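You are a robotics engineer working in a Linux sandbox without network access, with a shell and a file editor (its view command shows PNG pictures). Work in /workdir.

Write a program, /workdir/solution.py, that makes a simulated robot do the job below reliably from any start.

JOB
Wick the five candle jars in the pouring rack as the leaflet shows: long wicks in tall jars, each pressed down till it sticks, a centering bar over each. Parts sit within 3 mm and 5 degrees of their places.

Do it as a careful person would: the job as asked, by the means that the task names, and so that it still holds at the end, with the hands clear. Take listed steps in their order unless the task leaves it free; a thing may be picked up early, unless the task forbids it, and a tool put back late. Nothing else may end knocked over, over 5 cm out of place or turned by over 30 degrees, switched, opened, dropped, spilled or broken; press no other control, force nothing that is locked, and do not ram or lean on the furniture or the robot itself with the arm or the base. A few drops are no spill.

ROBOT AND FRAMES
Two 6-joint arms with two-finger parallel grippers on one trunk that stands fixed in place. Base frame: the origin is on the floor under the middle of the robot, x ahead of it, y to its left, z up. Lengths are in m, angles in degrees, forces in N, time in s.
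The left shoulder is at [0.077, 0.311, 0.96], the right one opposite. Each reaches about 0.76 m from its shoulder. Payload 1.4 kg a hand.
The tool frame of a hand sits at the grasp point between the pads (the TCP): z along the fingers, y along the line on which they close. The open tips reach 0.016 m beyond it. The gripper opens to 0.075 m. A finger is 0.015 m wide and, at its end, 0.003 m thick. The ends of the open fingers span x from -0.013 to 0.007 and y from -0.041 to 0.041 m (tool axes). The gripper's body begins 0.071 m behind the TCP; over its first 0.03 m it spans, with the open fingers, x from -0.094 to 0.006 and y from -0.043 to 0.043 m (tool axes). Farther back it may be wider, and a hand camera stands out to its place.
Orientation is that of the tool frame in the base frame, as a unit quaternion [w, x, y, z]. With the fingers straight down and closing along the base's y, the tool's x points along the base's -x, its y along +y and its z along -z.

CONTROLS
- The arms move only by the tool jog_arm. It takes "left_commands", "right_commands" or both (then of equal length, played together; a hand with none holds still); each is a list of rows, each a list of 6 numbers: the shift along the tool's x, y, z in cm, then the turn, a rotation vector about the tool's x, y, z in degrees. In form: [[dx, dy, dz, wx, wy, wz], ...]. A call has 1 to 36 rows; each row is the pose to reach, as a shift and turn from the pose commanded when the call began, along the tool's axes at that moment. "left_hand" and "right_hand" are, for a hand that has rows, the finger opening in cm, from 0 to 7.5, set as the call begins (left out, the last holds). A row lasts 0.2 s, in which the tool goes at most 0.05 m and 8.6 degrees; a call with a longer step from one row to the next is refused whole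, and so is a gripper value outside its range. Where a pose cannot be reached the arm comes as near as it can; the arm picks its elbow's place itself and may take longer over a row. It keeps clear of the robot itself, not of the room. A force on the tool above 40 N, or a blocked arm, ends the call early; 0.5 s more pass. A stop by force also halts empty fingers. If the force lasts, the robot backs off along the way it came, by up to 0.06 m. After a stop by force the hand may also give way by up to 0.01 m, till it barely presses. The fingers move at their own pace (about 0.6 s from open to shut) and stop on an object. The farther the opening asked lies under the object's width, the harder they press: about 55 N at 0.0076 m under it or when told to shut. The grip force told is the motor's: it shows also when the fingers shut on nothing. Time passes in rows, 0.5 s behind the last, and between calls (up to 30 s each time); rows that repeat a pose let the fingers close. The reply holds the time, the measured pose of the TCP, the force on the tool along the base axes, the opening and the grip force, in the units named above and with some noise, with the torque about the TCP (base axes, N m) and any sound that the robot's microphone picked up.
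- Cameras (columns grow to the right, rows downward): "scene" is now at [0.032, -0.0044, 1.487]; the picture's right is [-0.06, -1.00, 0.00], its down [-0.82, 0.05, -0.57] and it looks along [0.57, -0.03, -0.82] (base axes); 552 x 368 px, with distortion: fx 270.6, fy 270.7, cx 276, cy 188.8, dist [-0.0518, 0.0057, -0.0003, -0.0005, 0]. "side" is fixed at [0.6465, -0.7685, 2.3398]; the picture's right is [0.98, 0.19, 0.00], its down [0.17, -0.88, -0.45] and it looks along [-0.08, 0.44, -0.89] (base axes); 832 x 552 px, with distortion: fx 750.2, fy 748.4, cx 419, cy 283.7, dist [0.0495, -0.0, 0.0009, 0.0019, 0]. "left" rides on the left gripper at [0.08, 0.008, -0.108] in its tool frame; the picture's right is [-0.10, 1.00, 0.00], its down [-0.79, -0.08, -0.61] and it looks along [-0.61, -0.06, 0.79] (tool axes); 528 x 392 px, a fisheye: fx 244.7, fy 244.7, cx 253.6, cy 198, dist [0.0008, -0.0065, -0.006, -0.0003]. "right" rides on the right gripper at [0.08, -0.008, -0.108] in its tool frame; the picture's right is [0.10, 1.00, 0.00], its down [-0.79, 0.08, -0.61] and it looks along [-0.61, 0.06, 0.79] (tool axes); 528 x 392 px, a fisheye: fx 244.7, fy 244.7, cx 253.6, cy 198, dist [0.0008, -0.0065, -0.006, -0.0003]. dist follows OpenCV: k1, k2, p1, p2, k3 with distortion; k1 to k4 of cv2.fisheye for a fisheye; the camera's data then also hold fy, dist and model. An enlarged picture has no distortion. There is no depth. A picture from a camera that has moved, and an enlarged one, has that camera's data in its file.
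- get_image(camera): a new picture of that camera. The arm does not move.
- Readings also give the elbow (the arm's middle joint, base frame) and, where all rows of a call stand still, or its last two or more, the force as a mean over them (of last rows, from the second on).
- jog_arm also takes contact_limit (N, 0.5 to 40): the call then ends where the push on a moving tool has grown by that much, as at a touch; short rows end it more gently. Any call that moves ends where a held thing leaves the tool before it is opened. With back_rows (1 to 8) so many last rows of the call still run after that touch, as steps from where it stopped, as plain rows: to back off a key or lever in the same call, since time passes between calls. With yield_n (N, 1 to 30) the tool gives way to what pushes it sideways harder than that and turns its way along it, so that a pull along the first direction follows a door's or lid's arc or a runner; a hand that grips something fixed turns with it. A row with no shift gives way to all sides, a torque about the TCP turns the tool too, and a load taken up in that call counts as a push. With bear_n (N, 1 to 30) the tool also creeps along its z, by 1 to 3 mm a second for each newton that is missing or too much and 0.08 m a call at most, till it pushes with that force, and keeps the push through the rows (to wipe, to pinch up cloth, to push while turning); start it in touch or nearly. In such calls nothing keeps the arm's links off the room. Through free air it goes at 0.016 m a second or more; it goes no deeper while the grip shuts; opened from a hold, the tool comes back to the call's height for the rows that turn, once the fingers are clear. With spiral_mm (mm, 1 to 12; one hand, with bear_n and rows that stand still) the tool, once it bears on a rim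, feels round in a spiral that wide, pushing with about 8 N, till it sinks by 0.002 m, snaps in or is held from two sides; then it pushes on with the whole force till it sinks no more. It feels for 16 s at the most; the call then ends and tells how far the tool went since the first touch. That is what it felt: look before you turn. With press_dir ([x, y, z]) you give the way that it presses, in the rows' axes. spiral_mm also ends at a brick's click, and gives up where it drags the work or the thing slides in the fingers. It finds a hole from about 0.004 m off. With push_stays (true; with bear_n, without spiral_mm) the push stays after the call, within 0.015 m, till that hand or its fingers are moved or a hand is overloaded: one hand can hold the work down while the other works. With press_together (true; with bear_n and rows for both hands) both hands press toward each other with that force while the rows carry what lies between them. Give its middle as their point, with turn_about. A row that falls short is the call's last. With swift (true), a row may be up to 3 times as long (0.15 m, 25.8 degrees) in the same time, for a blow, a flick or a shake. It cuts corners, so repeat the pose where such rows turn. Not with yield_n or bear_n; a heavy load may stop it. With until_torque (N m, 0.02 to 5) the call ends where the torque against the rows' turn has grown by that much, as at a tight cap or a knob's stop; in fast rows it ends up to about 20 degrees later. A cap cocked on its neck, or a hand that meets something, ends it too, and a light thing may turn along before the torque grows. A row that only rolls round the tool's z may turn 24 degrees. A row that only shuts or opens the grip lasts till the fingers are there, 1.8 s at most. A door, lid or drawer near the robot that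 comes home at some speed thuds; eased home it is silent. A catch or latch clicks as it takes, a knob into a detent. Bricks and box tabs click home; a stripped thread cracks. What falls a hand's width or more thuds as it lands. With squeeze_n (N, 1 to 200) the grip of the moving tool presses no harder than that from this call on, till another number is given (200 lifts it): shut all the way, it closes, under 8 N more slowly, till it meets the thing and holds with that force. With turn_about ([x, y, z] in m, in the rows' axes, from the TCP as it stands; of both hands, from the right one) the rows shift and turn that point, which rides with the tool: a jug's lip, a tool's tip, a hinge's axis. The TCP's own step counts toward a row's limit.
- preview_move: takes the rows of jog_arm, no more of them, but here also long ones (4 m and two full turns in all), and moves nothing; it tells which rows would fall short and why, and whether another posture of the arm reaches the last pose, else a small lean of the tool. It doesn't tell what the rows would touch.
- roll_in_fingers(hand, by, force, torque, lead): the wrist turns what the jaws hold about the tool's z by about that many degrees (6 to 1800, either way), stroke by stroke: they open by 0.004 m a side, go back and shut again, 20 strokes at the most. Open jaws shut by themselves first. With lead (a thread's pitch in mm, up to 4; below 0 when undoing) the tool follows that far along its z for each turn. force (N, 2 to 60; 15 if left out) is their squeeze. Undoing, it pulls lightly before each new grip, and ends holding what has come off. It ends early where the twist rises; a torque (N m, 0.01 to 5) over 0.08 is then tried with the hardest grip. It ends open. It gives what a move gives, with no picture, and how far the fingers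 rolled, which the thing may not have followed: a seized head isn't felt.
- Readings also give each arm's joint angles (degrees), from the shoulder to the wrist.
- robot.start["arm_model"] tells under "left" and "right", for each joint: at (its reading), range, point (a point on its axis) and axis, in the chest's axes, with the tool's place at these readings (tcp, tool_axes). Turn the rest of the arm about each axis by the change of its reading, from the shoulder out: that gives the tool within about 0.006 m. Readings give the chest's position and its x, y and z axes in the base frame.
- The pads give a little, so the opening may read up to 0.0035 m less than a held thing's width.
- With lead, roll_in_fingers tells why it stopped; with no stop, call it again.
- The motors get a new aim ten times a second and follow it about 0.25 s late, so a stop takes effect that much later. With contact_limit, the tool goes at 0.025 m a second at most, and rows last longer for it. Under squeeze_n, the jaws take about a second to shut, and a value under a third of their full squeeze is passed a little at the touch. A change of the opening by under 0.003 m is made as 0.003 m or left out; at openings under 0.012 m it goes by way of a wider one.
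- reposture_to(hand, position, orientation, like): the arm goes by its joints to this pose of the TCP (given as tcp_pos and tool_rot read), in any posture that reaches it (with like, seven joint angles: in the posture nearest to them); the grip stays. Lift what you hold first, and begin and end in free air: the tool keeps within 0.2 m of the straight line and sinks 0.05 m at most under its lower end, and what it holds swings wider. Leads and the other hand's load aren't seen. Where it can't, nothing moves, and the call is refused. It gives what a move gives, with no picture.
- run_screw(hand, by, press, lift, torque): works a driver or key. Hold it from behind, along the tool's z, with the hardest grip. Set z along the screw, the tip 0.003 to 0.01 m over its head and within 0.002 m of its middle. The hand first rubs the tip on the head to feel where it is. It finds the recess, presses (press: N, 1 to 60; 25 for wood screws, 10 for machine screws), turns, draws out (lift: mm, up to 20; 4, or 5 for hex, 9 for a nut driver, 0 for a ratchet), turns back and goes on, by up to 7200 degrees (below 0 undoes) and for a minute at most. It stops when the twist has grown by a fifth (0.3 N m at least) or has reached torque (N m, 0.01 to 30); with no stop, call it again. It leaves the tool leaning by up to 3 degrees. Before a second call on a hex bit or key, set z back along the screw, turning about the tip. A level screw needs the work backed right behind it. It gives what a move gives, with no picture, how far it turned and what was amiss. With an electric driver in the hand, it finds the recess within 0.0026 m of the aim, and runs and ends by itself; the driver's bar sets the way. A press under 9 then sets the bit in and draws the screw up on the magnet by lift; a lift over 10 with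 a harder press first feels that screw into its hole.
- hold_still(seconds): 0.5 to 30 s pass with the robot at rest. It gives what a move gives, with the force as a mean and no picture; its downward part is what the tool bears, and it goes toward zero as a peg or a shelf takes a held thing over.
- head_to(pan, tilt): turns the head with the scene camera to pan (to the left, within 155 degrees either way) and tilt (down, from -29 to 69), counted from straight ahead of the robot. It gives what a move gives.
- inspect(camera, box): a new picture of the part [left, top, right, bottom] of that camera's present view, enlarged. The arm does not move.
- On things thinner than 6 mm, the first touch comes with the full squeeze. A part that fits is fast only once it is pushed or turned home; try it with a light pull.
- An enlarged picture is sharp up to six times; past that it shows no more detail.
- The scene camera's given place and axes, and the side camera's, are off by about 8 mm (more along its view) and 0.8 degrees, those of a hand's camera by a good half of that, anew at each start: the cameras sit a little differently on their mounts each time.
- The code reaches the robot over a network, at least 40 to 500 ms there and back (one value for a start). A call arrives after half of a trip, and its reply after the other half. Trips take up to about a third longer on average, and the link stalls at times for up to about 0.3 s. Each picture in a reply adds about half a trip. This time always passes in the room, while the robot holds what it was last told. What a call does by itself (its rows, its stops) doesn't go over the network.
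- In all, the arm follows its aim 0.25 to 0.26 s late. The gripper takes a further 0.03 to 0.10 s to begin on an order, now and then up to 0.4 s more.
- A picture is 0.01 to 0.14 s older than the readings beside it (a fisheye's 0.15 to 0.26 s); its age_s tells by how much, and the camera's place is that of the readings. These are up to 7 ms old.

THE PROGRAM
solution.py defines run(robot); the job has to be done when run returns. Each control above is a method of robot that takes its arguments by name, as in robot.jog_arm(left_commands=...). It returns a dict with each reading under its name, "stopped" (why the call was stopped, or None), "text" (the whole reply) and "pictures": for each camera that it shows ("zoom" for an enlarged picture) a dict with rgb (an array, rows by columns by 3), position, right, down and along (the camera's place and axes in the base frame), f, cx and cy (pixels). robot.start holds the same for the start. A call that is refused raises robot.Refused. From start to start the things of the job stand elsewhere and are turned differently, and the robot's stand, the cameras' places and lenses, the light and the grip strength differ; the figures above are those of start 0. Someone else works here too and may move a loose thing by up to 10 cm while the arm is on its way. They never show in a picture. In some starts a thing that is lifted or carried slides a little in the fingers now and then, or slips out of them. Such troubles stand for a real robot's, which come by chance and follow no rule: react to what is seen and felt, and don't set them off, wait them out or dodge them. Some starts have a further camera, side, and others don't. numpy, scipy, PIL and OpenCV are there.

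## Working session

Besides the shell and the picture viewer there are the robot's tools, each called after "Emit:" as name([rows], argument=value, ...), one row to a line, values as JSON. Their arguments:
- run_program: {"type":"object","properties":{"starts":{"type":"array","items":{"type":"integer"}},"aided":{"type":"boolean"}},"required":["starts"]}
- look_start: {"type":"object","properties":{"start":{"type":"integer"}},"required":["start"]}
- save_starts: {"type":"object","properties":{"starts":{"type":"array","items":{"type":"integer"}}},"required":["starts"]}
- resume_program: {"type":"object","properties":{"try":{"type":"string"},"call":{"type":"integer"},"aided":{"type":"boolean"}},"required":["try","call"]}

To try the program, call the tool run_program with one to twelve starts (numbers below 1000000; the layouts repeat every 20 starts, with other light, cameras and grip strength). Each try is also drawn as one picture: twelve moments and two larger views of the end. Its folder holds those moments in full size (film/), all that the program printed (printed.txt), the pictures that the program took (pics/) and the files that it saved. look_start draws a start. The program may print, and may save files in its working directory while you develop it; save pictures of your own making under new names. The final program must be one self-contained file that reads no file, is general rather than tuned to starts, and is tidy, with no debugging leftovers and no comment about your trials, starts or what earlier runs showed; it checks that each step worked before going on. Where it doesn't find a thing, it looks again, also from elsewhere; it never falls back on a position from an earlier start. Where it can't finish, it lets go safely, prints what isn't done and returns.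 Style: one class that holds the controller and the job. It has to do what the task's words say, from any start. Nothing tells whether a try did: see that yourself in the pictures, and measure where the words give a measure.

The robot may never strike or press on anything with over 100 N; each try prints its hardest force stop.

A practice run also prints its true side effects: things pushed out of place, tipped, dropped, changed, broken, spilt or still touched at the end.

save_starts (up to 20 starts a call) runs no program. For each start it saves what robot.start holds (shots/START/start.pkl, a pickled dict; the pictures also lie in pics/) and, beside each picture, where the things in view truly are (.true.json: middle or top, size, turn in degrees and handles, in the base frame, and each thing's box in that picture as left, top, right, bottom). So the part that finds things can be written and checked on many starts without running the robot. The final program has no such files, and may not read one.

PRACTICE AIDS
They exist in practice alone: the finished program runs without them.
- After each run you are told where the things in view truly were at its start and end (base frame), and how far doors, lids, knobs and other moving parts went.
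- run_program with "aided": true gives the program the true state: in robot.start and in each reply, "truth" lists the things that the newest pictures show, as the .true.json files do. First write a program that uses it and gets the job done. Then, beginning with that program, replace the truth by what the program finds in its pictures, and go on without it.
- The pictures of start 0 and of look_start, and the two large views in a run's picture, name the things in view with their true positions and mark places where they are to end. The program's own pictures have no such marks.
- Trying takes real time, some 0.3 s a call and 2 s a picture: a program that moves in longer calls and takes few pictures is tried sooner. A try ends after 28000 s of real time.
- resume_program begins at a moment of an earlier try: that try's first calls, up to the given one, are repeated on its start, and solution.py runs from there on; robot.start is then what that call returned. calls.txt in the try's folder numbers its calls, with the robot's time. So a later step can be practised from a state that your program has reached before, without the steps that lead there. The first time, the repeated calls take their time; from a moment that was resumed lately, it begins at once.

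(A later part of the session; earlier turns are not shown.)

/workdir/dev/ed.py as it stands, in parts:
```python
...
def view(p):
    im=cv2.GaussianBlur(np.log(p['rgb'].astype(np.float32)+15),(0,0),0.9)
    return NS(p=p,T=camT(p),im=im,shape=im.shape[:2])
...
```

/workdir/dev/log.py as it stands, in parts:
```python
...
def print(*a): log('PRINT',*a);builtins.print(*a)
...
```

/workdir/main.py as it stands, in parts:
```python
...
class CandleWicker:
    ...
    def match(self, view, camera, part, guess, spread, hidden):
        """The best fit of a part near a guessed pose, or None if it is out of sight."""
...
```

```bash
cd /workdir && export OMP_NUM_THREADS=1 && cat dev/vw.py && grep -n "view 10[5-9] \|view 11[0-9] " runs/017_start25/out.txt | head -20; awk '/view 104 /{f=1} f{print} /view 119 /{exit}' runs/017_start25/out.txt | cut -c1-210 | head -120
```

```text
import sys;sys.path[:0]=['dev','.']
from t1 import *
def load(run,n):
    d=pickle.load(open(f'runs/{run}/views/{n:04d}.pkl','rb'));d['pic']['rgb']=cv2.imdecode(d['pic']['rgb'],1);return d
if __name__=='__main__':
    run=sys.argv[1];ims=[];raw='raw' in sys.argv
    for n in [int(a) for a in sys.argv[2:] if a!='raw']:
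        d=load(run,n);im=overlay(SimpleNamespace(picture=d['pic']),[] if raw else [f for _,_,f in d['fits']],1.5)
        cv2.putText(im,f"{n} {d['hand']}",(5,25),0,.9,(255,255,0),2);ims.append(im)
    c=min(len(ims),3);k=600 if len(ims)>2 else 790;sheet(ims,'v/a.png',c,k,k)
import copy
_cache={}
def blank(run):
    if run not in _cache:_cache[run]=CandleWicker(SimpleNamespace(start=pickle.load(open(f'runs/{run}/start.pkl','rb'))))
    w=copy.copy(_cache[run]);w.parts=[];w.arms={h:copy.copy(a) for h,a in w.arms.items()};w.stations=[{} for _ in range(5)];w.looked_at=[];return w
def rebuild(run,n):
    d=load(run,n)
    w=blank(run);sn=d['snap'];w.state=sn['state'];w.covariance=sn['cov'].astype(float)
    for k,sz,pose,par,sts,*x in sn['parts']:
        if (k,sz) not in _cache:_cache[k,sz]=new_part(k,sz)
        p=copy.copy(_cache[k,sz]);p.pose,p.parent,p.states=pose,par,sts;p.lost=False;p.play=NUDGE;p.flat=not p.grips;w.parts.append(p)
        if x:p.lost,p.play=x
        if k in('rack','board'):setattr(w,k,p)
    for p in w.parts:
        if isinstance(p.parent,int):p.parent=w.parts[p.parent]
    for h in HANDS:w.arms[h].reading,w.arms[h].opening=sn['arms'][h]
    return w,w.new_view(d['hand'],d['pic']),d
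819:    view 105 left f1296 grain 0.014 call 319
827:    view 106 left f1130 grain 0.015 call 323
831:    view 107 left f980 grain 0.017 call 325
845:    view 108 left f973 grain 0.017 call 331
852:    view 109 left f874 grain 0.021 call 336
859:    view 110 right f1309 grain 0.019 call 340
862:    view 111 left f914 grain 0.021 call 341
929:    view 112 left f1003 grain 0.022 call 364
939:    view 113 left f1003 grain 0.021 call 371
948:    view 114 left f1003 grain 0.020 call 373
955:    view 115 left f1003 grain 0.016 call 377
960:    view 116 left f1031 grain 0.016 call 380
969:    view 117 left f1031 grain 0.017 call 382
1010:    view 118 left f1278 grain 0.011 call 399
1025:    view 119 left f752 grain 0.018 call 403
    view 104 right f660 grain 0.021 call 316
      rack: True q0.79/s2/v0.22 d (0.2 -0.2 0.0) (0.0 0.0 0.0) now (593.4 65.6 749.8) t0.2 y89.9
      tall jar: True q0.80/s4/v0.84 d (-0.1 -0.1 -0.0) (-0.1 -0.0 0.0) now (594.0 -12.3 757.9) t0.0 y-75.1
  SITS tall jar 1 True [0.79 0.16]
  SITS tall jar 1 True [0.79 0.16]
  REGISTER tall jar 1 [1320s t517]
PRINT the tall jar is in place at ring 2
CHECKPOINT 316 call 316
FILL jar 3 [1320s t517]
  PLAN left tall jar at (487.1 376.8 750.0) t0.1 y-152.7 cost 0.3 width 50 tool (486.6 379.2 807.1) head-78 lean20 side0  0s
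  PICK  [1320s t517]
    jog left n1 {'left_hand': 6.4} t520 at (458.3 111.8 884.3) lag (-0.0 0.1 -0.9) (0.1 -0.1 0.1) F (1.5 -0.4 0.3) w 0.0636 
  TRAVEL left (486.6 379.2 852.1) head-78 lean20 side0 [1321s t520]
    jog left n16  t524 at (487.0 376.8 854.6) lag (0.7 -2.1 2.8) (-0.6 -0.7 -0.1) F (-5.8 0.0 0.2) w 0.0636 
    view 105 left f1296 grain 0.014 call 319
      tall jar: True q0.95/s4/v1.00 d (-0.1 0.0 0.0) (0.0 0.1 -0.0) now (487.0 376.8 750.0) t0.1 y-152.7
    jog left n2  t526 at (486.8 378.1 833.4) lag (0.3 -1.0 3.9) (-0.4 -0.4 -0.2) F (-4.5 -0.6 0.6) w 0.0636 
      err (0.2 -1.1 3.8) (-0.4 -0.4 -0.2) push trim (0.0 0.0 0.0)
    jog left n1  t526 at (487.3 377.6 829.3) lag (0.9 -2.2 2.4) (-0.4 -0.4 -0.4) F (-4.0 0.1 0.9) w 0.0636 
      err (0.7 -1.6 -0.3) (-0.1 -0.1 -0.3) push trim (-0.1 0.5 -2.7)
    jog left n1  t527 at (486.6 379.2 828.8) lag (0.7 -1.7 1.9) (-0.3 -0.1 -0.2) F (-2.9 0.1 1.3) w 0.0636 
      err (0.0 0.0 -0.8) (-0.1 0.1 -0.2) push trim (-0.7 1.7 -2.7)
    view 106 left f1130 grain 0.015 call 323
      tall jar: True q0.96/s1/v1.00 d (0.0 0.0 -0.0) (0.0 0.0 -0.0) now (487.0 376.9 750.0) t0.1 y-152.7
    jog left n2  t529 at (487.6 379.3 808.1) lag (1.7 -1.6 3.7) (-0.4 -0.5 -0.2) F (-1.2 -1.0 0.8) w 0.0636 
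      err (1.0 0.1 1.0) (-0.1 -0.2 -0.1) push trim (-0.7 1.7 -2.7)
    view 107 left f980 grain 0.017 call 325
      tall jar: True q0.95/s1/v1.00 d (0.0 -0.0 -0.0) (0.0 0.0 -0.0) now (487.0 376.8 750.0) t0.1 y-152.7
    jog left n1  t531 at (487.4 379.3 808.3) lag (1.5 -1.6 4.0) (-0.4 -0.4 -0.2) F (0.3 -0.5 0.3) w 0.0636 
      err (0.9 0.1 1.3) (-0.2 -0.1 -0.1) push trim (-0.7 1.7 -2.7)
    jog left n1  t532 at (487.4 379.7 807.2) lag (1.9 -1.2 3.8) (-0.4 -0.4 -0.2) F (0.8 0.0 1.4) w 0.0636 
      err (0.8 0.5 0.1) (-0.1 -0.2 -0.1) push trim (-1.1 1.7 -3.6)
    jog left n1  t532 at (487.4 379.7 807.3) lag (2.3 -0.9 3.8) (-0.4 -0.4 -0.2) F (-0.1 -0.3 0.1) w 0.0636 
      err (0.8 0.5 0.2) (-0.1 -0.2 -0.1) push trim (-1.5 1.5 -3.6)
    jog left n1 {'left_hand': 0, 'squeeze_n': 40} t534 at (487.8 380.1 806.7) lag (2.7 -0.5 3.2) (-0.1 -0.5 -0.2) F (2.1 -0.9 1.7) w 0.0494 
  -> pick True
  INSERT left 3 [1338s t534]
  LIFT left [1338s t534]
    jog left n5  t535 at (486.0 381.0 829.1) lag (-1.8 -2.1 -7.2) (-0.8 0.7 -0.1) F (-0.9 -0.4 -1.4) w 0.0492 
      err (-1.8 0.9 -2.6) (0.1 0.5 -0.1) push trim (-1.5 1.5 0.0)
    view 108 left f973 grain 0.017 call 331
      tall jar: True q0.50/s9/v0.94 q0.51/s6/v0.94 q0.52/s6/v0.93 d (1.9 0.7 -0.7) (-3.2 3.0 0.0) now (485.1 378.0 771.9) t4.6 y-152.7
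  BRING tall jar rise -7.9 0.0300 [1345s t535]
  TRAVEL left (598.0 144.6 845.2) head105 lean22 side4 [1345s t535]
    jog left n4  t539 at (485.6 380.4 885.3) lag (0.4 -1.5 -8.5) (-0.6 0.5 -0.0) F (-0.6 -0.2 -0.9) w 0.0488 
    jog left n33  t547 at (598.8 146.2 895.1) lag (-0.5 4.0 -0.9) (1.0 0.1 0.1) F (-5.8 0.2 -2.1) w 0.0488 
    jog left n3  t548 at (600.5 141.5 848.1) lag (0.0 -1.3 -3.9) (-0.6 0.5 -0.2) F (8.9 -1.2 1.3) w 0.0488 
    view 109 left f874 grain 0.021 call 336
      rack: True q0.84/s1/v0.06 d (0.1 -0.1 0.0) (0.0 -0.0 -0.0) now (593.5 65.6 749.9) t0.2 y89.9
      tall jar: True q0.46/s1/v0.94 q0.55/s6/v0.95 q0.51/s3/v0.93 d (3.2 -4.6 -1.1) (-1.1 -2.4 0.0) now (598.1 137.0 788.9) t3.4 y29.7
  POST_WATCH tall jar rise 30.0 0.0120 [1368s t548]
    jog right n3  t552 at (587.4 -17.8 866.6) lag (-0.8 -0.4 -8.0) (-0.2 0.3 -0.0) F (-0.4 -0.1 -0.9) w 0.0642 
    jog right n13  t555 at (352.1 86.0 903.8) lag (2.4 -0.2 1.0) (-0.4 0.3 0.2) F (0.4 0.8 -0.3) w 0.0642 
    jog right n1 {'right_hand': 7.5} t556 at (351.4 85.7 903.5) lag (1.2 -0.5 0.5) (-0.3 0.2 -0.1) F (0.9 1.1 0.0) w 0.075 
    view 110 right f1309 grain 0.019 call 340
      rack: True q0.56/s2/v0.28 q0.56/s1/v0.28 q0.57/s0/v0.28 d (-0.0 0.1 0.0) (0.0 0.0 -0.0) now (593.4 65.6 749.9) t0.2 y89.9
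      tall jar: False q0.12/s9/v0.62 q0.38/s16/v0.57 q0.35/s18/v0.67 d (0.0 0.0 0.0) (0.0 0.0 0.0) now (599.0 135.2 789.3) t3.5 y29.8
    view 111 left f914 grain 0.021 call 341
      tall jar: True q0.56/s2/v0.95 q0.59/s2/v0.95 q0.53/s2/v0.95 d (0.1 -0.1 -0.0) (-0.0 -0.1 0.0) now (597.7 137.3 789.0) t3.4 y29.7
  SEAT_PART tall jar rise 30.0 3 0.0120 0 [1415s t556]
  SINK tall jar rise 30.0 0.0190 0.0100 0.0015 [1415s t556]
    jog left n4  t562 at (600.6 144.6 848.1) lag (1.0 -1.6 5.2) (-0.1 -0.8 -0.1) F (-3.0 0.4 -0.8) w 0.0488 
      err (3.1 -3.4 11.7) (-0.8 -1.5 -0.1) push trim (0.0 0.0 0.0)
  -> sink False risen 31.6
  -> seat_part False risen 31.6
    jog left n5  t564 at (597.8 146.5 871.4) lag (-1.4 0.4 -1.3) (0.6 0.0 -0.2) F (-4.6 0.2 -0.7) w 0.0488 
      err (0.4 -1.6 5.2) (-0.2 -0.8 -0.2) push trim (0.0 0.0 0.0)
  SEAT_PART tall jar rise 49.6 3 0.0120 1 [1430s t564]
  SINK tall jar rise 49.6 0.0190 0.0100 0.0015 [1430s t564]
    jog left n4  t566 at (596.3 146.6 856.2) lag (-3.2 0.3 -6.5) (0.8 1.2 -0.1) F (1.9 -0.4 -0.5) w 0.0488 
      err (-1.2 -1.5 0.1) (0.1 0.4 -0.2) push trim (0.0 0.0 0.0)
    jog left n2  t566 at (597.1 147.3 857.8) lag (-3.1 0.4 -4.8) (0.8 1.1 -0.1) F (-3.2 0.1 -2.0) w 0.0488 
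      err (-0.4 -0.7 1.7) (0.0 0.2 -0.1) push trim (0.7 0.6 0.0)
    jog left n4  t568 at (598.2 145.5 849.7) lag (-2.4 -1.7 -3.0) (0.6 1.0 -0.3) F (7.2 -0.8 -0.3) w 0.0488 
      err (0.8 -2.6 3.5) (-0.2 0.0 -0.3) push trim (1.0 0.9 0.0)
    jog left n2  t569 at (598.0 147.8 849.2) lag (-2.2 -0.5 -3.5) (0.4 1.0 -0.2) F (-2.8 0.5 -0.9) w 0.0488 
      err (0.6 -0.2 3.1) (-0.3 -0.0 -0.1) push trim (0.7 2.2 0.0)
    jog left n4  t570 at (597.9 147.0 848.3) lag (-2.1 -1.6 5.6) (0.2 0.4 -0.2) F (2.9 -0.8 2.3) w 0.0488 
      err (0.5 -1.1 12.1) (-0.4 -0.5 -0.1) push trim (0.4 2.4 0.0)
    jog left n4  t572 at (598.5 143.9 846.6) lag (-1.8 -4.7 13.9) (-1.0 -0.1 -0.2) F (2.8 -1.1 2.9) w 0.0488 
      err (1.0 -4.2 20.4) (-1.6 -1.0 -0.0) push trim (0.4 2.4 0.0)
  -> sink False risen 30.2
  -> seat_part False risen 30.2
    jog left n7  t574 at (598.3 147.9 870.1) lag (-1.4 -0.7 -1.1) (0.5 0.3 0.0) F (0.9 -0.8 -1.2) w 0.0488 
      err (0.8 -0.2 5.4) (-0.1 -0.6 0.2) push trim (0.4 2.4 0.0)
  SEAT_PART tall jar rise 48.2 3 0.0120 2 [1453s t574]
  SINK tall jar rise 48.2 0.0190 0.0100 0.0015 [1453s t574]
    jog left n4  t575 at (597.0 148.6 854.7) lag (-2.9 -0.0 -6.5) (0.8 1.4 0.0) F (3.9 -0.5 -1.4) w 0.0488 
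      err (-0.5 0.6 0.1) (0.2 0.4 0.1) push trim (0.4 2.4 0.0)
    jog left n4  t577 at (596.6 147.5 848.9) lag (-3.8 -0.8 -2.4) (0.5 1.4 -0.0) F (2.2 0.3 1.0) w 0.0488 
      err (-0.9 -0.6 4.2) (-0.2 0.3 0.1) push trim (0.8 2.1 0.0)
    jog left n4  t578 at (597.7 144.2 846.9) lag (-3.5 -4.4 5.6) (-1.0 1.1 -0.2) F (4.3 -0.7 2.1) w 0.0488 
      err (0.3 -3.9 12.3) (-1.6 -0.1 -0.0) push trim (1.3 2.5 0.0)
    jog left n4  t580 at (598.5 140.6 845.6) lag (-2.8 -8.1 14.3) (-1.8 0.4 -0.4) F (7.4 -0.7 3.1) w 0.0482 
      err (1.1 -7.4 20.9) (-2.5 -0.8 -0.2) push trim (1.3 2.5 0.0)
  -> sink False risen 29.3
  -> seat_part False risen 29.3
    jog left n7  t582 at (599.4 148.3 869.5) lag (-1.2 -0.4 -0.8) (0.6 0.3 -0.0) F (-4.0 0.6 -1.5) w 0.0482 
      err (1.9 0.2 5.7) (0.0 -0.9 0.0) push trim (1.3 2.5 0.0)
  SEAT_PART tall jar rise 47.3 3 0.0120 3 [1474s t582]
  SINK tall jar rise 47.3 0.0190 0.0100 0.0015 [1474s t582]
    jog left n4  t583 at (597.6 148.3 853.9) lag (-3.2 -0.3 -6.5) (0.8 1.2 -0.0) F (3.0 0.2 -0.3) w 0.048 
      err (0.1 0.2 0.1) (0.2 0.0 0.0) push trim (1.3 2.5 0.0)
    jog left n4  t584 at (598.6 146.9 849.5) lag (-2.2 -1.6 -0.9) (0.0 0.6 -0.1) F (8.2 -0.7 0.3) w 0.048 
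      err (1.2 -1.2 5.7) (-0.7 -0.6 0.0) push trim (1.3 2.3 0.0)
    jog left n2  t585 at (597.7 145.7 848.7) lag (-2.3 -3.6 -1.6) (-0.2 0.4 -0.1) F (-3.0 0.2 -1.0) w 0.048 
      err (0.3 -2.4 5.0) (-0.6 -0.6 -0.1) push trim (0.5 3.1 0.0)
    jog left n2  t586 at (597.6 148.3 849.6) lag (-2.0 -2.3 -0.8) (0.3 0.2 -0.2) F (-1.4 -0.1 -1.9) w 0.048 
      err (0.1 0.3 5.8) (-0.0 -0.6 -0.2) push trim (0.0 4.4 0.0)
    jog left n4  t588 at (598.3 147.9 848.6) lag (-1.1 -2.5 8.2) (-0.1 -0.1 -0.2) F (-0.8 0.3 2.2) w 0.048 
      err (0.9 -0.2 14.8) (-0.4 -0.7 -0.1) push trim (-0.3 4.3 0.0)
    jog left n4  t589 at (599.1 144.1 846.6) lag (-0.5 -6.4 16.2) (-1.5 -0.6 -0.3) F (2.0 -0.1 3.7) w 0.048 
      err (1.7 -4.0 22.8) (-1.8 -1.2 -0.2) push trim (-0.3 4.3 0.0)
  -> sink False risen 30.2
  -> seat_part False risen 30.2
    jog left n7  t591 at (596.6 148.7 869.4) lag (-2.3 -1.8 -1.8) (0.5 0.3 -0.1) F (-5.8 0.4 -0.7) w 0.048 
      err (-0.8 0.6 4.7) (0.2 -0.3 0.0) push trim (-0.3 4.3 0.0)
FAILURE ('jar', 3) RuntimeError("the tall jar doesn't go into its place") insert:2121 < fill:2160 < work:2255
PRINT the tall jar doesn't go into its place
CHECKPOINT 362 call 362
```

```bash
cd /workdir && export OMP_NUM_THREADS=1 && python dev/vw.py 017_start25 106 107 108 109 110 111
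```

```text
(no output)
```

View /workdir/v/a.png

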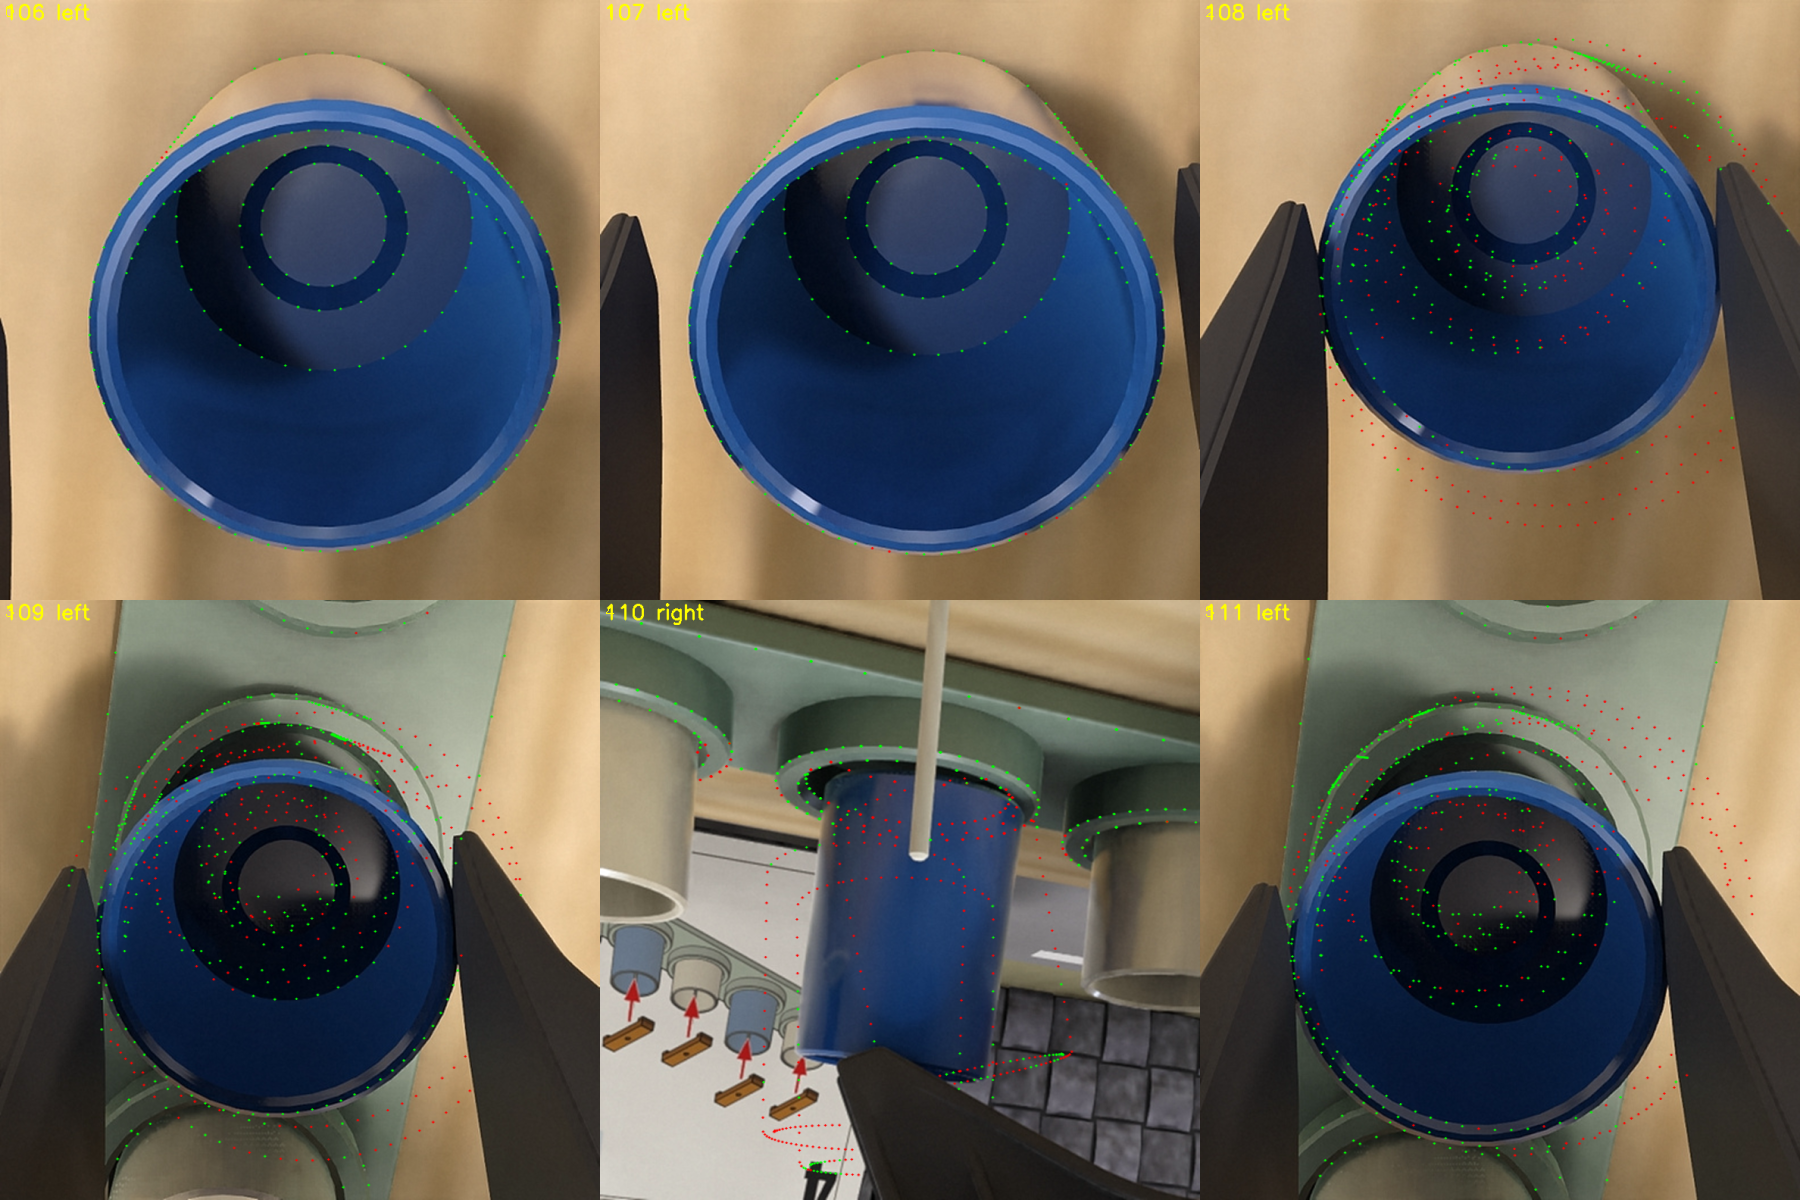

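```bash
cd /workdir && export OMP_NUM_THREADS=1 && cat > dev/t21.py <<'E'
import sys,glob,re,collections,numpy as np
rows=collections.defaultdict(list)
for f in sorted(glob.glob('runs/01[4-9]_*/out.txt')+glob.glob('runs/02*_*/out.txt')):
    held=None;hand=None;view=None;plan=None
    for l in open(f):
        m=re.match(r'  PLAN (\w+) (.*?) at',l)
        if m:plan=m.groups()
        if l.startswith('  -> pick True'):held=plan;first=True
        if l.startswith('  RELEASE') or 'slipped' in l:held=None
        m=re.match(r'    view (\d+) (\w+)',l)
        if m:view=m.groups()
        m=re.match(r'      (.*?): (True|False|None) (.*) d \((.*?)\) \((.*?)\)',l)
        if m and held and m[1]==held[1]:
            qs=[float(x) for x in re.findall(r'q([\d.]+)',m[3])]
            if not qs:continue
            d=np.linalg.norm([float(x) for x in m[4].split()]);a=np.linalg.norm([float(x) for x in m[5].split()])
            own=view[1]==held[0]
            rows[held[1],own].append(max(qs))
            if d>3 or a>5 or m[2]=='False':print(f.split('/')[1],view,held[1],'own' if own else 'side',m[2],m[3],m[4],'|',m[5])
for k,v in sorted(rows.items()):print(k,len(v),np.percentile(v,[0,1,3,10,50]).round(2))
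E
python dev/t21.py | cut -c1-200
```

```text
014_start0 ('188', 'right') tall wick side True q0.49/s13/v0.77 q0.54/s6/v0.78 q0.63/s6/v0.73 4.6 -1.2 8.4 | -13.5 8.6 -0.1
014_start0 ('189', 'left') tall wick own True q0.37/s24/v1.00 q0.41/s17/v1.00 q0.79/s5/v0.81 -5.8 2.1 -7.1 | 12.8 -9.4 0.4
014_start11 ('155', 'left') short wick side False q0.16/s3/v0.15 q0.35/s9/v0.19 q0.31/s2/v0.40 0.0 0.0 0.0 | 0.0 0.0 0.0
014_start11 ('156', 'right') short wick own False q0.06/s0/v0.52 q0.11/s6/v0.58 q0.46/s11/v0.38 0.0 0.0 0.0 | 0.0 0.0 0.0
014_start11 ('157', 'right') short wick own False q0.48/s15/v0.64 q0.45/s7/v0.74 q0.37/s13/v0.16 0.0 0.0 0.0 | 0.0 0.0 0.0
014_start11 ('158', 'right') short wick own False q0.25/s0/v0.63 q0.27/s7/v0.51 q0.47/s9/v0.25 0.0 0.0 0.0 | 0.0 0.0 0.0
014_start11 ('159', 'right') short wick own False q0.29/s1/v0.61 q0.27/s10/v0.48 q0.37/s8/v0.26 0.0 0.0 0.0 | 0.0 0.0 0.0
014_start11 ('160', 'right') short wick own False q0.18/s0/v0.62 q0.23/s6/v0.54 q0.28/s12/v0.25 0.0 0.0 0.0 | 0.0 0.0 0.0
014_start11 ('161', 'right') short wick own False q0.20/s1/v0.61 q0.26/s11/v0.47 q0.29/s8/v0.29 0.0 0.0 0.0 | 0.0 0.0 0.0
014_start11 ('162', 'right') short wick own False q0.22/s1/v0.61 q0.26/s6/v0.54 q0.33/s4/v1.00 0.0 0.0 0.0 | 0.0 0.0 0.0
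014_start11 ('163', 'right') short wick own False q0.21/s1/v0.61 q0.23/s6/v0.55 q0.34/s13/v0.15 0.0 0.0 0.0 | 0.0 0.0 0.0
014_start11 ('202', 'right') short wick own False q0.22/s7/v0.28 q0.43/s16/v0.39 q0.48/s6/v0.43 0.0 0.0 0.0 | 0.0 0.0 0.0
014_start11 ('252', 'right') short wick own True q0.52/s4/v0.32 q0.66/s5/v0.30 -3.9 -2.8 1.0 | -0.3 1.1 0.1
014_start11 ('255', 'left') short wick side True q0.77/s25/v0.27 q0.57/s6/v0.42 q0.57/s1/v0.42 0.1 -0.3 0.1 | 2.7 9.1 0.0
014_start11 ('257', 'left') short wick side False q0.25/s0/v0.37 - - 0.0 0.0 0.0 | 0.0 0.0 0.0
014_start11 ('258', 'right') short wick own True q0.42/s1/v0.20 q0.75/s25/v0.49 q0.52/s6/v0.22 3.6 -4.7 6.5 | -9.9 6.0 -0.2
014_start11 ('259', 'left') short wick side True q0.72/s11/v0.41 q0.82/s8/v0.37 1.0 0.8 -5.9 | -3.6 -0.9 0.1
014_start11 ('262', 'right') short wick own True q0.86/s45/v0.42 q0.84/s5/v0.42 q0.47/s19/v0.26 -2.3 -2.9 -1.7 | -4.5 -0.4 0.1
014_start11 ('263', 'left') short wick side True q0.42/s9/v0.35 q0.80/s5/v0.37 0.2 1.1 -4.1 | -2.5 -0.7 0.0
014_start11 ('265', 'left') short wick side False q0.35/s9/v0.41 q0.33/s1/v0.41 q0.30/s3/v0.36 0.0 0.0 0.0 | 0.0 0.0 0.0
014_start11 ('266', 'right') short wick own False q0.36/s17/v0.60 q0.51/s18/v0.17 q0.93/s4/v0.27 0.0 0.0 0.0 | 0.0 0.0 0.0
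014_start11 ('267', 'right') short wick own False q0.29/s4/v1.00 q0.36/s11/v0.71 q0.38/s13/v0.50 0.0 0.0 0.0 | 0.0 0.0 0.0
014_start11 ('268', 'right') short wick own False q0.23/s3/v1.00 q0.25/s8/v0.67 q0.32/s14/v0.65 0.0 0.0 0.0 | 0.0 0.0 0.0
014_start11 ('269', 'right') short wick own False q0.24/s7/v1.00 q0.27/s8/v0.67 q0.42/s16/v0.48 0.0 0.0 0.0 | 0.0 0.0 0.0
014_start11 ('270', 'right') short wick own False q0.31/s4/v1.00 q0.34/s14/v0.67 q0.38/s14/v0.83 0.0 0.0 0.0 | 0.0 0.0 0.0
014_start11 ('271', 'right') short wick own False q0.24/s2/v1.00 q0.37/s5/v0.69 q0.40/s15/v0.50 0.0 0.0 0.0 | 0.0 0.0 0.0
014_start11 ('272', 'right') short wick own False q0.19/s4/v1.00 q0.28/s8/v0.77 q0.29/s10/v0.60 0.0 0.0 0.0 | 0.0 0.0 0.0
014_start11 ('273', 'right') short wick own False q0.21/s7/v1.00 q0.27/s14/v0.67 q0.34/s18/v0.60 0.0 0.0 0.0 | 0.0 0.0 0.0
014_start11 ('481', 'left') tall wick own True q0.63/s14/v0.16 q0.92/s4/v0.42 0.1 -2.6 -1.1 | 4.8 -1.6 -0.1
015_start10 ('192', 'right') tall jar side True q0.59/s6/v0.46 q0.65/s4/v0.45 q0.71/s4/v0.39 10.0 2.0 -2.1 | -0.4 2.0 -0.0
015_start10 ('193', 'left') tall jar own True q0.33/s12/v0.89 q0.55/s9/v0.81 q0.50/s2/v0.82 -6.0 -0.8 3.1 | 1.0 -6.1 0.0
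015_start10 ('195', 'left') tall jar own True q0.82/s16/v0.80 q0.80/s3/v0.78 q0.80/s1/v0.79 -4.7 -0.6 0.9 | -0.2 -0.4 0.0
015_start11 ('149', 'right') short wick side True q0.61/s5/v0.76 q0.60/s0/v0.76 q0.76/s3/v0.78 -0.7 0.5 -0.4 | -3.7 14.9 -0.1
015_start11 ('150', 'left') short wick own True q0.52/s2/v0.55 q0.83/s23/v0.49 q0.84/s3/v0.46 0.7 -0.5 0.8 | 2.2 -14.6 0.5
015_start11 ('151', 'right') short wick side True q0.78/s4/v0.15 0.2 1.9 -3.6 | 1.6 -0.3 -0.0
015_start12 ('226', 'left') bar side True q0.55/s11/v0.46 q0.59/s1/v0.33 q0.74/s1/v0.45 0.7 -0.2 3.7 | -7.0 4.3 0.3
015_start12 ('227', 'right') bar own True q0.86/s29/v0.88 q0.90/s8/v0.84 q0.91/s1/v0.84 -1.5 0.8 -0.4 | 4.3 -3.0 -0.8
015_start12 ('228', 'left') bar side False q0.47/s12/v0.57 q0.48/s4/v0.62 q0.83/s4/v0.30 0.0 0.0 0.0 | 0.0 0.0 0.0
015_start16 ('192', 'right') short wick side True q0.54/s9/v0.74 q0.57/s2/v0.74 q0.70/s15/v0.64 -0.5 -4.1 18.3 | -12.1 0.9 -0.1
015_start16 ('193', 'left') short wick own True q0.34/s45/v0.92 q0.86/s43/v0.77 q0.84/s9/v0.75 -1.6 5.4 -16.2 | 12.1 -0.9 0.1
015_start4 ('114', 'right') tall jar side True q0.64/s14/v0.72 q0.71/s4/v0.60 q0.73/s1/v0.56 3.8 1.6 -1.7 | -2.7 2.7 -0.0
015_start4 ('115', 'left') tall jar own True q0.58/s14/v0.94 q0.64/s6/v0.95 q0.49/s2/v0.93 -3.8 -1.5 0.6 | 0.3 0.3 -0.0
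015_start4 ('230', 'left') bar side True q0.29/s96/v0.77 q0.62/s9/v0.83 q0.64/s2/v0.83 -4.0 -0.7 -4.3 | -1.2 0.1 -0.1
015_start4 ('231', 'right') bar own True q0.58/s23/v0.66 q0.85/s5/v0.64 3.0 0.8 4.6 | 2.3 0.5 0.4
017_start18 ('230', 'left') bar side True q0.59/s7/v0.76 q0.80/s4/v0.75 0.8 0.6 0.5 | 5.4 -0.6 0.2
017_start25 ('109', 'left') tall jar own True q0.46/s1/v0.94 q0.55/s6/v0.95 q0.51/s3/v0.93 3.2 -4.6 -1.1 | -1.1 -2.4 0.0
017_start25 ('110', 'right') tall jar side False q0.12/s9/v0.62 q0.38/s16/v0.57 q0.35/s18/v0.67 0.0 0.0 0.0 | 0.0 0.0 0.0
017_start25 ('112', 'left') tall jar own False q0.37/s2/v0.95 q0.42/s10/v0.79 q0.48/s9/v0.90 0.0 0.0 0.0 | 0.0 -0.0 0.0
017_start25 ('113', 'left') tall jar own False q0.35/s2/v0.95 q0.42/s12/v0.82 q0.50/s9/v0.85 0.0 0.0 0.0 | 0.0 -0.0 -0.0
017_start25 ('114', 'left') tall jar own False q0.33/s1/v0.95 q0.40/s11/v0.84 q0.47/s11/v0.92 0.0 0.0 0.0 | 0.0 -0.0 -0.0
017_start25 ('115', 'left') tall jar own True q0.41/s3/v0.95 q0.41/s8/v0.84 q0.53/s10/v0.87 -1.5 13.5 -12.0 | 10.3 -3.0 0.0
017_start25 ('116', 'left') tall jar own False q0.47/s0/v0.87 q0.49/s1/v0.84 q0.52/s5/v0.88 0.0 0.0 0.0 | -0.0 -0.0 0.0
017_start25 ('117', 'left') tall jar own False q0.49/s9/v0.85 q0.56/s2/v0.86 q0.52/s4/v0.89 0.0 0.0 0.0 | -0.0 0.0 -0.0
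017_start76 ('104', 'left') tall jar own True q0.89/s10/v0.54 -0.6 -0.0 0.1 | 6.6 0.6 -0.0
017_start76 ('105', 'left') tall jar own True q0.62/s2/v0.84 q0.79/s5/v0.84 -0.5 -0.2 -0.2 | -5.8 -3.0 -0.0
017_start76 ('126', 'left') tall jar side True q0.55/s22/v0.53 q0.66/s6/v0.54 3.8 1.5 -2.1 | 1.2 2.1 -0.0
017_start76 ('127', 'right') tall jar own True q0.73/s34/v0.85 q0.76/s4/v0.86 q0.75/s1/v0.86 -3.8 -1.5 1.9 | -1.3 -1.8 0.0
017_start76 ('146', 'right') short wick side True q0.52/s6/v0.74 q0.56/s2/v0.74 q0.68/s11/v0.62 5.7 4.1 16.2 | -13.6 0.1 0.2
017_start76 ('147', 'left') short wick own True q0.31/s15/v0.70 q0.61/s35/v0.81 q0.81/s11/v0.73 -4.6 -4.8 -17.0 | 14.3 0.9 -0.4
017_start76 ('157', 'right') short wick side True q0.54/s3/v0.73 q0.57/s2/v0.73 q0.66/s13/v0.88 15.6 -4.4 5.8 | -13.7 9.8 -0.1
017_start76 ('158', 'left') short wick own True q0.40/s19/v0.83 q0.39/s6/v0.85 q0.83/s10/v0.72 -15.5 4.3 -6.0 | 13.5 -10.3 0.3
('bar', False) 298 [0.59 0.64 0.65 0.68 0.74]
('bar', True) 691 [0.7  0.74 0.76 0.8  0.88]
('short jar', False) 225 [0.67 0.69 0.7  0.74 0.79]
('short jar', True) 430 [0.7  0.74 0.76 0.79 0.87]
('short wick', False) 176 [0.25 0.35 0.6  0.68 0.8 ]
('short wick', True) 411 [0.28 0.33 0.46 0.76 0.91]
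('tall jar', False) 144 [0.38 0.61 0.63 0.69 0.74]
('tall jar', True) 284 [0.47 0.52 0.57 0.75 0.83]
('tall wick', False) 131 [0.59 0.6  0.62 0.66 0.77]
('tall wick', True) 378 [0.57 0.67 0.72 0.78 0.88]
```

```bash
cd /workdir && for s in 19; do grep -n "FAILURE" runs/017_start$s/out.txt; done; n=$(grep -n FAILURE runs/017_start19/out.txt | head -1 | cut -d: -f1); sed -n "$((n-42)),$((n+8))p" runs/017_start19/out.txt | cut -c1-190
```

```text
2099:FAILURE ('bar', 3) RuntimeError("the bar can't be put down as it is held") bring:1967 < insert:2110 < fill:2160 < work:2255
2193:FAILURE ('bar', 3) RuntimeError("the bar can't be put down as it is held") bring:1967 < insert:2110 < fill:2160 < work:2255
      bar: True q0.80/s1/v0.81 d (0.2 -0.4 0.4) (-0.5 0.1 0.4) now (511.6 -173.5 818.5) t0.3 y170.0
    view 230 right f1003 grain 0.027 call 812
      tall jar: True q0.89/s3/v0.59 d (0.1 -0.3 -0.0) (-0.0 -0.0 0.0) now (510.4 -173.0 757.9) t0.1 y154.5
      tall wick: True q0.94/s0/v0.34 d (0.0 -0.0 -0.0) (0.0 0.0 -0.0) now (510.4 -173.0 763.1) t0.2 y-130.5
      bar: True q0.81/s9/v0.91 d (-0.0 0.1 0.1) (0.2 -0.0 -0.1) now (511.5 -173.2 818.9) t0.1 y169.9
  SITS bar 1 True [0.39 0.39]
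  SITS bar 1 True [0.39 0.39]
  REGISTER bar 1 [2635s t1361]
PRINT the bar is in place at ring 2
CHECKPOINT 812 call 812
FILL bar 3 [2635s t1361]
  PLAN right bar at (549.8 -391.1 750.2) t0.1 y134.5 cost 2.7 width 66 tool (544.6 -396.2 769.4) head45 lean-30 side-0  0s
  PICK  [2635s t1361]
  TRAVEL right (544.5 -396.2 814.4) head45 lean-30 side-0 [2635s t1361]
    jog right n2  t1364 at (513.1 -177.2 890.4) lag (1.4 0.8 1.0) (0.1 -0.3 -0.1) F (-2.0 0.5 -1.2) w 0.0749 
    jog right n11  t1367 at (544.7 -397.0 889.3) lag (0.0 -0.2 -0.3) (-0.2 0.5 0.2) F (2.9 -1.9 1.0) w 0.0749 
    jog right n5  t1369 at (547.0 -397.5 817.7) lag (2.5 -1.3 3.2) (-0.3 -0.2 0.2) F (0.0 -0.1 0.3) w 0.0749 
    view 231 right f990 grain 0.018 call 816
      bar: True q0.89/s9/v1.00 d (0.0 -0.0 -0.1) (0.1 0.0 -0.0) now (549.8 -391.1 750.1) t0.1 y134.5
    jog right n3  t1370 at (546.0 -396.1 795.2) lag (1.4 0.1 3.4) (-0.4 -0.2 0.4) F (-1.6 1.1 1.6) w 0.0749 
      err (1.4 0.1 3.3) (-0.4 -0.2 0.4) push trim (0.0 0.0 0.0)
    jog right n1  t1371 at (544.6 -396.2 791.9) lag (0.8 0.1 2.4) (-0.5 -0.2 0.2) F (0.9 0.0 0.3) w 0.0749 
      err (0.1 -0.0 0.0) (-0.3 -0.1 -0.1) push trim (-0.7 -0.0 -2.3)
    view 232 right f948 grain 0.019 call 819
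      bar: True q0.87/s8/v1.00 d (0.0 0.0 0.0) (0.0 -0.0 -0.0) now (549.8 -391.1 750.1) t0.1 y134.5
    jog right n2  t1373 at (545.4 -396.4 770.9) lag (1.5 -0.1 3.9) (-0.4 -0.3 0.1) F (-0.4 0.2 0.5) w 0.0749 
      err (0.8 -0.1 1.5) (-0.2 -0.2 -0.1) push trim (-0.7 -0.0 -2.3)
    view 233 right f914 grain 0.020 call 821
      bar: True q0.82/s6/v1.00 d (0.0 0.0 0.0) (0.0 -0.0 0.0) now (549.8 -391.1 750.1) t0.2 y134.5
    jog right n1  t1375 at (545.5 -397.6 770.2) lag (1.6 -1.3 3.2) (-0.2 -0.4 0.1) F (4.1 -0.6 -0.6) w 0.0749 
      err (0.9 -1.3 0.9) (-0.0 -0.3 -0.2) push trim (-0.7 -0.0 -2.3)
    jog right n1  t1376 at (544.8 -395.7 768.7) lag (1.7 -0.6 2.3) (-0.0 -0.3 0.1) F (0.8 -1.1 0.1) w 0.0749 
      err (0.3 0.5 -0.6) (0.2 -0.2 -0.1) push trim (-1.4 1.0 -2.9)
    jog right n1 {'right_hand': 0, 'squeeze_n': 40} t1377 at (544.3 -395.2 768.7) lag (1.2 -0.1 2.3) (0.0 -0.2 0.0) F (0.8 -0.1 1.2) w 0.0652 
  -> pick True
  INSERT right 3 [2650s t1377]
  LIFT right [2650s t1377]
    jog right n4  t1378 at (542.2 -394.0 788.4) lag (-0.7 0.2 -5.3) (0.1 0.3 0.2) F (2.6 -1.3 -1.9) w 0.0652 
      err (-2.1 1.3 -5.3) (0.3 0.4 -0.0) push trim (-1.4 1.0 0.0)
    view 234 right f909 grain 0.020 call 826
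      bar: True q0.83/s1/v0.89 d (-0.7 0.4 0.1) (0.5 -0.4 0.0) now (547.2 -389.3 769.9) t0.8 y134.6
  BRING bar rise -68.8 0.0500 [2656s t1378]
FAILURE ('bar', 3) RuntimeError("the bar can't be put down as it is held") bring:1967 < insert:2110 < fill:2160 < work:2255
PRINT the bar can't be put down as it is held
CHECKPOINT 826 call 826
  EMPTY_HAND right [2656s t1378]
  LIFT right [2656s t1378]
    jog right n3  t1381 at (539.5 -393.0 807.2) lag (-1.7 -0.1 -6.2) (0.0 0.5 0.1) F (-0.5 -0.2 -1.1) w 0.0652 
      err (-3.1 1.0 -6.2) (0.2 0.6 -0.1) push trim (-1.4 1.0 0.0)
    view 235 right f908 grain 0.017 call 828
      bar: True q0.86/s1/v0.89 d (-0.1 -0.0 0.1) (0.2 -0.1 0.0) now (544.1 -388.5 788.8) t1.4 y134.5
```

```bash
cd /workdir && for s in 50 92; do n=$(grep -n FAILURE runs/017_start$s/out.txt | head -1 | cut -d: -f1); sed -n "$((n-26)),$((n+1))p" runs/017_start$s/out.txt | cut -c1-190; echo ======; done
```

```text
      err (-0.9 -1.0 0.1) (-0.4 0.0 0.0) push trim (1.1 1.1 -3.3)
    jog right n1  t1218 at (492.3 -353.1 769.7) lag (-2.2 -2.0 3.6) (-0.4 -0.0 -0.0) F (-0.3 -0.3 0.8) w 0.075 
      err (-0.7 -0.4 0.3) (-0.4 0.0 0.0) push trim (1.6 1.6 -3.3)
    view 196 right f942 grain 0.012 call 709
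      bar: True q0.84/s11/v1.00 d (-0.0 0.0 0.0) (0.0 -0.0 -0.0) now (499.5 -349.5 750.2) t0.1 y116.0
    jog right n1  t1220 at (492.8 -352.9 769.8) lag (-1.7 -1.9 3.7) (-0.2 -0.1 -0.1) F (-0.1 0.1 1.0) w 0.075 
      err (-0.1 -0.2 0.4) (-0.2 -0.1 -0.1) push trim (1.6 1.6 -3.3)
    jog right n1 {'right_hand': 0, 'squeeze_n': 40} t1222 at (492.7 -352.6 769.1) lag (-1.8 -1.6 3.0) (-0.3 -0.2 -0.0) F (-0.5 0.8 0.4) w 0.0651 
  -> pick True
  INSERT right 4 [2468s t1222]
  LIFT right [2468s t1222]
    jog right n4  t1223 at (490.6 -351.8 791.5) lag (-3.5 -0.9 -2.9) (0.2 0.9 -0.0) F (-0.1 -0.6 -1.6) w 0.0651 
      err (-2.1 0.8 -2.6) (0.1 0.9 -0.0) push trim (1.6 1.6 0.0)
    view 197 right f942 grain 0.010 call 713
      bar: True q0.83/s0/v0.87 d (-0.1 0.2 -0.0) (0.3 -0.4 0.2) now (497.5 -348.6 771.7) t0.6 y116.2
  BRING bar rise -50.4 0.0500 [2473s t1223]
  TRAVEL right (439.4 120.8 869.6) head89 lean-29 side-0 [2473s t1223]
  PARK left [2474s t1223]
    jog left n18  t1229 at (289.4 438.7 971.6) lag (-0.3 -0.9 1.5) (0.2 -0.3 -0.0) F (-2.4 -1.6 -1.3) w 0.0748 
    jog right n10  t1232 at (489.1 -351.3 1001.6) lag (-1.3 0.4 0.6) (-0.0 -0.3 -0.0) F (0.0 0.0 -0.4) w 0.0651 
    jog right n22  t1237 at (418.6 100.5 986.4) lag (1.0 1.9 4.2) (0.2 -0.3 -0.5) F (-1.6 -1.8 -0.4) w 0.0651 
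    jog right n6  t1239 at (442.9 122.9 871.7) lag (3.4 2.1 2.4) (0.1 -0.6 -0.4) F (2.7 3.7 1.0) w 0.0651 
    view 198 right f634 grain 0.017 call 718
      short jar: False q0.21/s11/v0.81 q0.39/s21/v0.74 q0.46/s8/v0.61 d (0.0 0.0 0.0) (0.0 -0.0 -0.0) now (439.5 128.1 757.8) t0.0 y74.3
      short wick: False q0.18/s4/v0.45 q0.45/s33/v0.33 d (0.0 0.0 0.0) (0.0 0.0 0.0) now (439.6 128.3 763.1) t0.2 y149.4
      bar: True q0.73/s1/v0.88 q0.73/s0/v0.88 d (0.1 -0.0 0.0) (0.0 -0.1 -0.1) now (442.5 128.6 850.4) t0.3 y179.2
FAILURE ('bar', 4) RuntimeError('the short jar is not as it should be') watch:1952 < bring:1964 < insert:2110 < fill:2160 < work:2255
PRINT the short jar is not as it should be
======
  TRAVEL left (193.1 306.5 829.3) head42 lean30 side-18 [1023s t423]
    jog left n4  t427 at (503.3 -14.1 896.8) lag (-1.9 0.4 -7.4) (0.6 0.5 -0.1) F (-0.1 0.7 -1.1) w 0.064 
    jog left n38  t436 at (194.1 306.8 904.9) lag (1.0 0.4 0.7) (-0.2 0.3 -0.8) F (1.3 0.0 0.5) w 0.064 
    jog left n5  t438 at (193.9 306.9 883.7) lag (0.9 0.2 54.5) (0.1 -0.2 -0.2) F (0.4 0.6 0.3) w 0.064 
    view 80 left f1560 grain 0.016 call 184
      short jar: True q0.95/s4/v0.99 d (-0.3 -0.3 1.1) (0.3 0.2 0.1) now (218.4 295.5 751.5) t25.1 y-0.5
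    jog left n6  t440 at (195.0 308.0 883.3) lag (-2.3 7.0 74.2) (-0.2 -0.6 -0.4) F (-0.4 -0.3 0.8) w 0.064 
      err (-2.4 7.1 74.3) (-0.1 -0.7 -0.4) push trim (0.0 0.0 0.0)
    jog left n2  t441 at (195.3 308.1 882.1) lag (-2.5 8.3 85.0) (-0.3 -1.1 -0.6) F (0.3 -0.5 0.9) w 0.064 
      err (-2.1 7.2 73.1) (-0.1 -0.7 -0.4) push trim (0.4 -1.3 -11.9)
    jog left n1  t442 at (195.3 308.1 882.1) lag (-2.5 8.4 85.0) (-0.3 -1.5 -0.9) F (-0.1 0.7 0.9) w 0.064 
      err (-2.1 7.2 73.1) (-0.1 -0.7 -0.4) push trim (0.4 -1.3 -11.9)
    jog left n1  t443 at (195.2 308.1 882.0) lag (-2.5 8.4 85.0) (-0.4 -1.9 -1.1) F (1.0 0.1 1.0) w 0.064 
      err (-2.2 7.2 73.1) (-0.1 -0.7 -0.4) push trim (0.4 -1.3 -11.9)
    jog left n1  t444 at (195.2 307.6 881.8) lag (-2.6 7.9 84.8) (-0.5 -1.8 -1.1) F (-0.7 0.2 0.1) w 0.064 
      err (-2.3 6.6 72.9) (-0.1 -0.3 -0.2) push trim (0.4 -1.3 -11.9)
    jog left n1  t445 at (195.2 307.6 881.8) lag (-2.6 7.8 84.8) (-0.4 -1.8 -1.1) F (-0.3 -0.1 -0.2) w 0.064 
      err (-2.3 6.6 72.9) (-0.1 -0.3 -0.2) push trim (0.4 -1.3 -11.9)
    jog left n1  t446 at (195.2 307.6 881.7) lag (-2.6 7.8 84.7) (-0.4 -1.8 -1.1) F (-1.3 0.1 0.1) w 0.064 
      err (-2.3 6.6 72.8) (-0.1 -0.3 -0.2) push trim (0.4 -1.2 -11.9)
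    jog left n1  t447 at (195.2 307.6 881.7) lag (-2.6 7.8 84.7) (-0.4 -1.8 -1.1) F (-0.1 -0.3 0.6) w 0.064 
      err (-2.3 6.6 72.8) (-0.1 -0.3 -0.2) push trim (0.4 -1.2 -11.9)
    jog left n1  t448 at (195.2 307.6 881.7) lag (-2.6 7.8 84.7) (-0.4 -1.8 -1.1) F (-0.3 0.7 0.7) w 0.064 
      err (-2.3 6.6 72.8) (-0.1 -0.3 -0.2) push trim (0.4 -1.2 -11.9)
    jog left n1  t449 at (195.2 307.6 881.7) lag (-2.6 7.8 84.7) (-0.4 -1.8 -1.1) F (-0.5 -0.6 -0.6) w 0.064 
      err (-2.3 6.6 72.8) (-0.1 -0.3 -0.2) push trim (0.4 -1.2 -11.9)
FAILURE ('jar', 4) RuntimeError("the left hand doesn't get to its place") align:1185 < pick:1888 < fill:2158 < work:2255
PRINT the left hand doesn't get to its place
======
```

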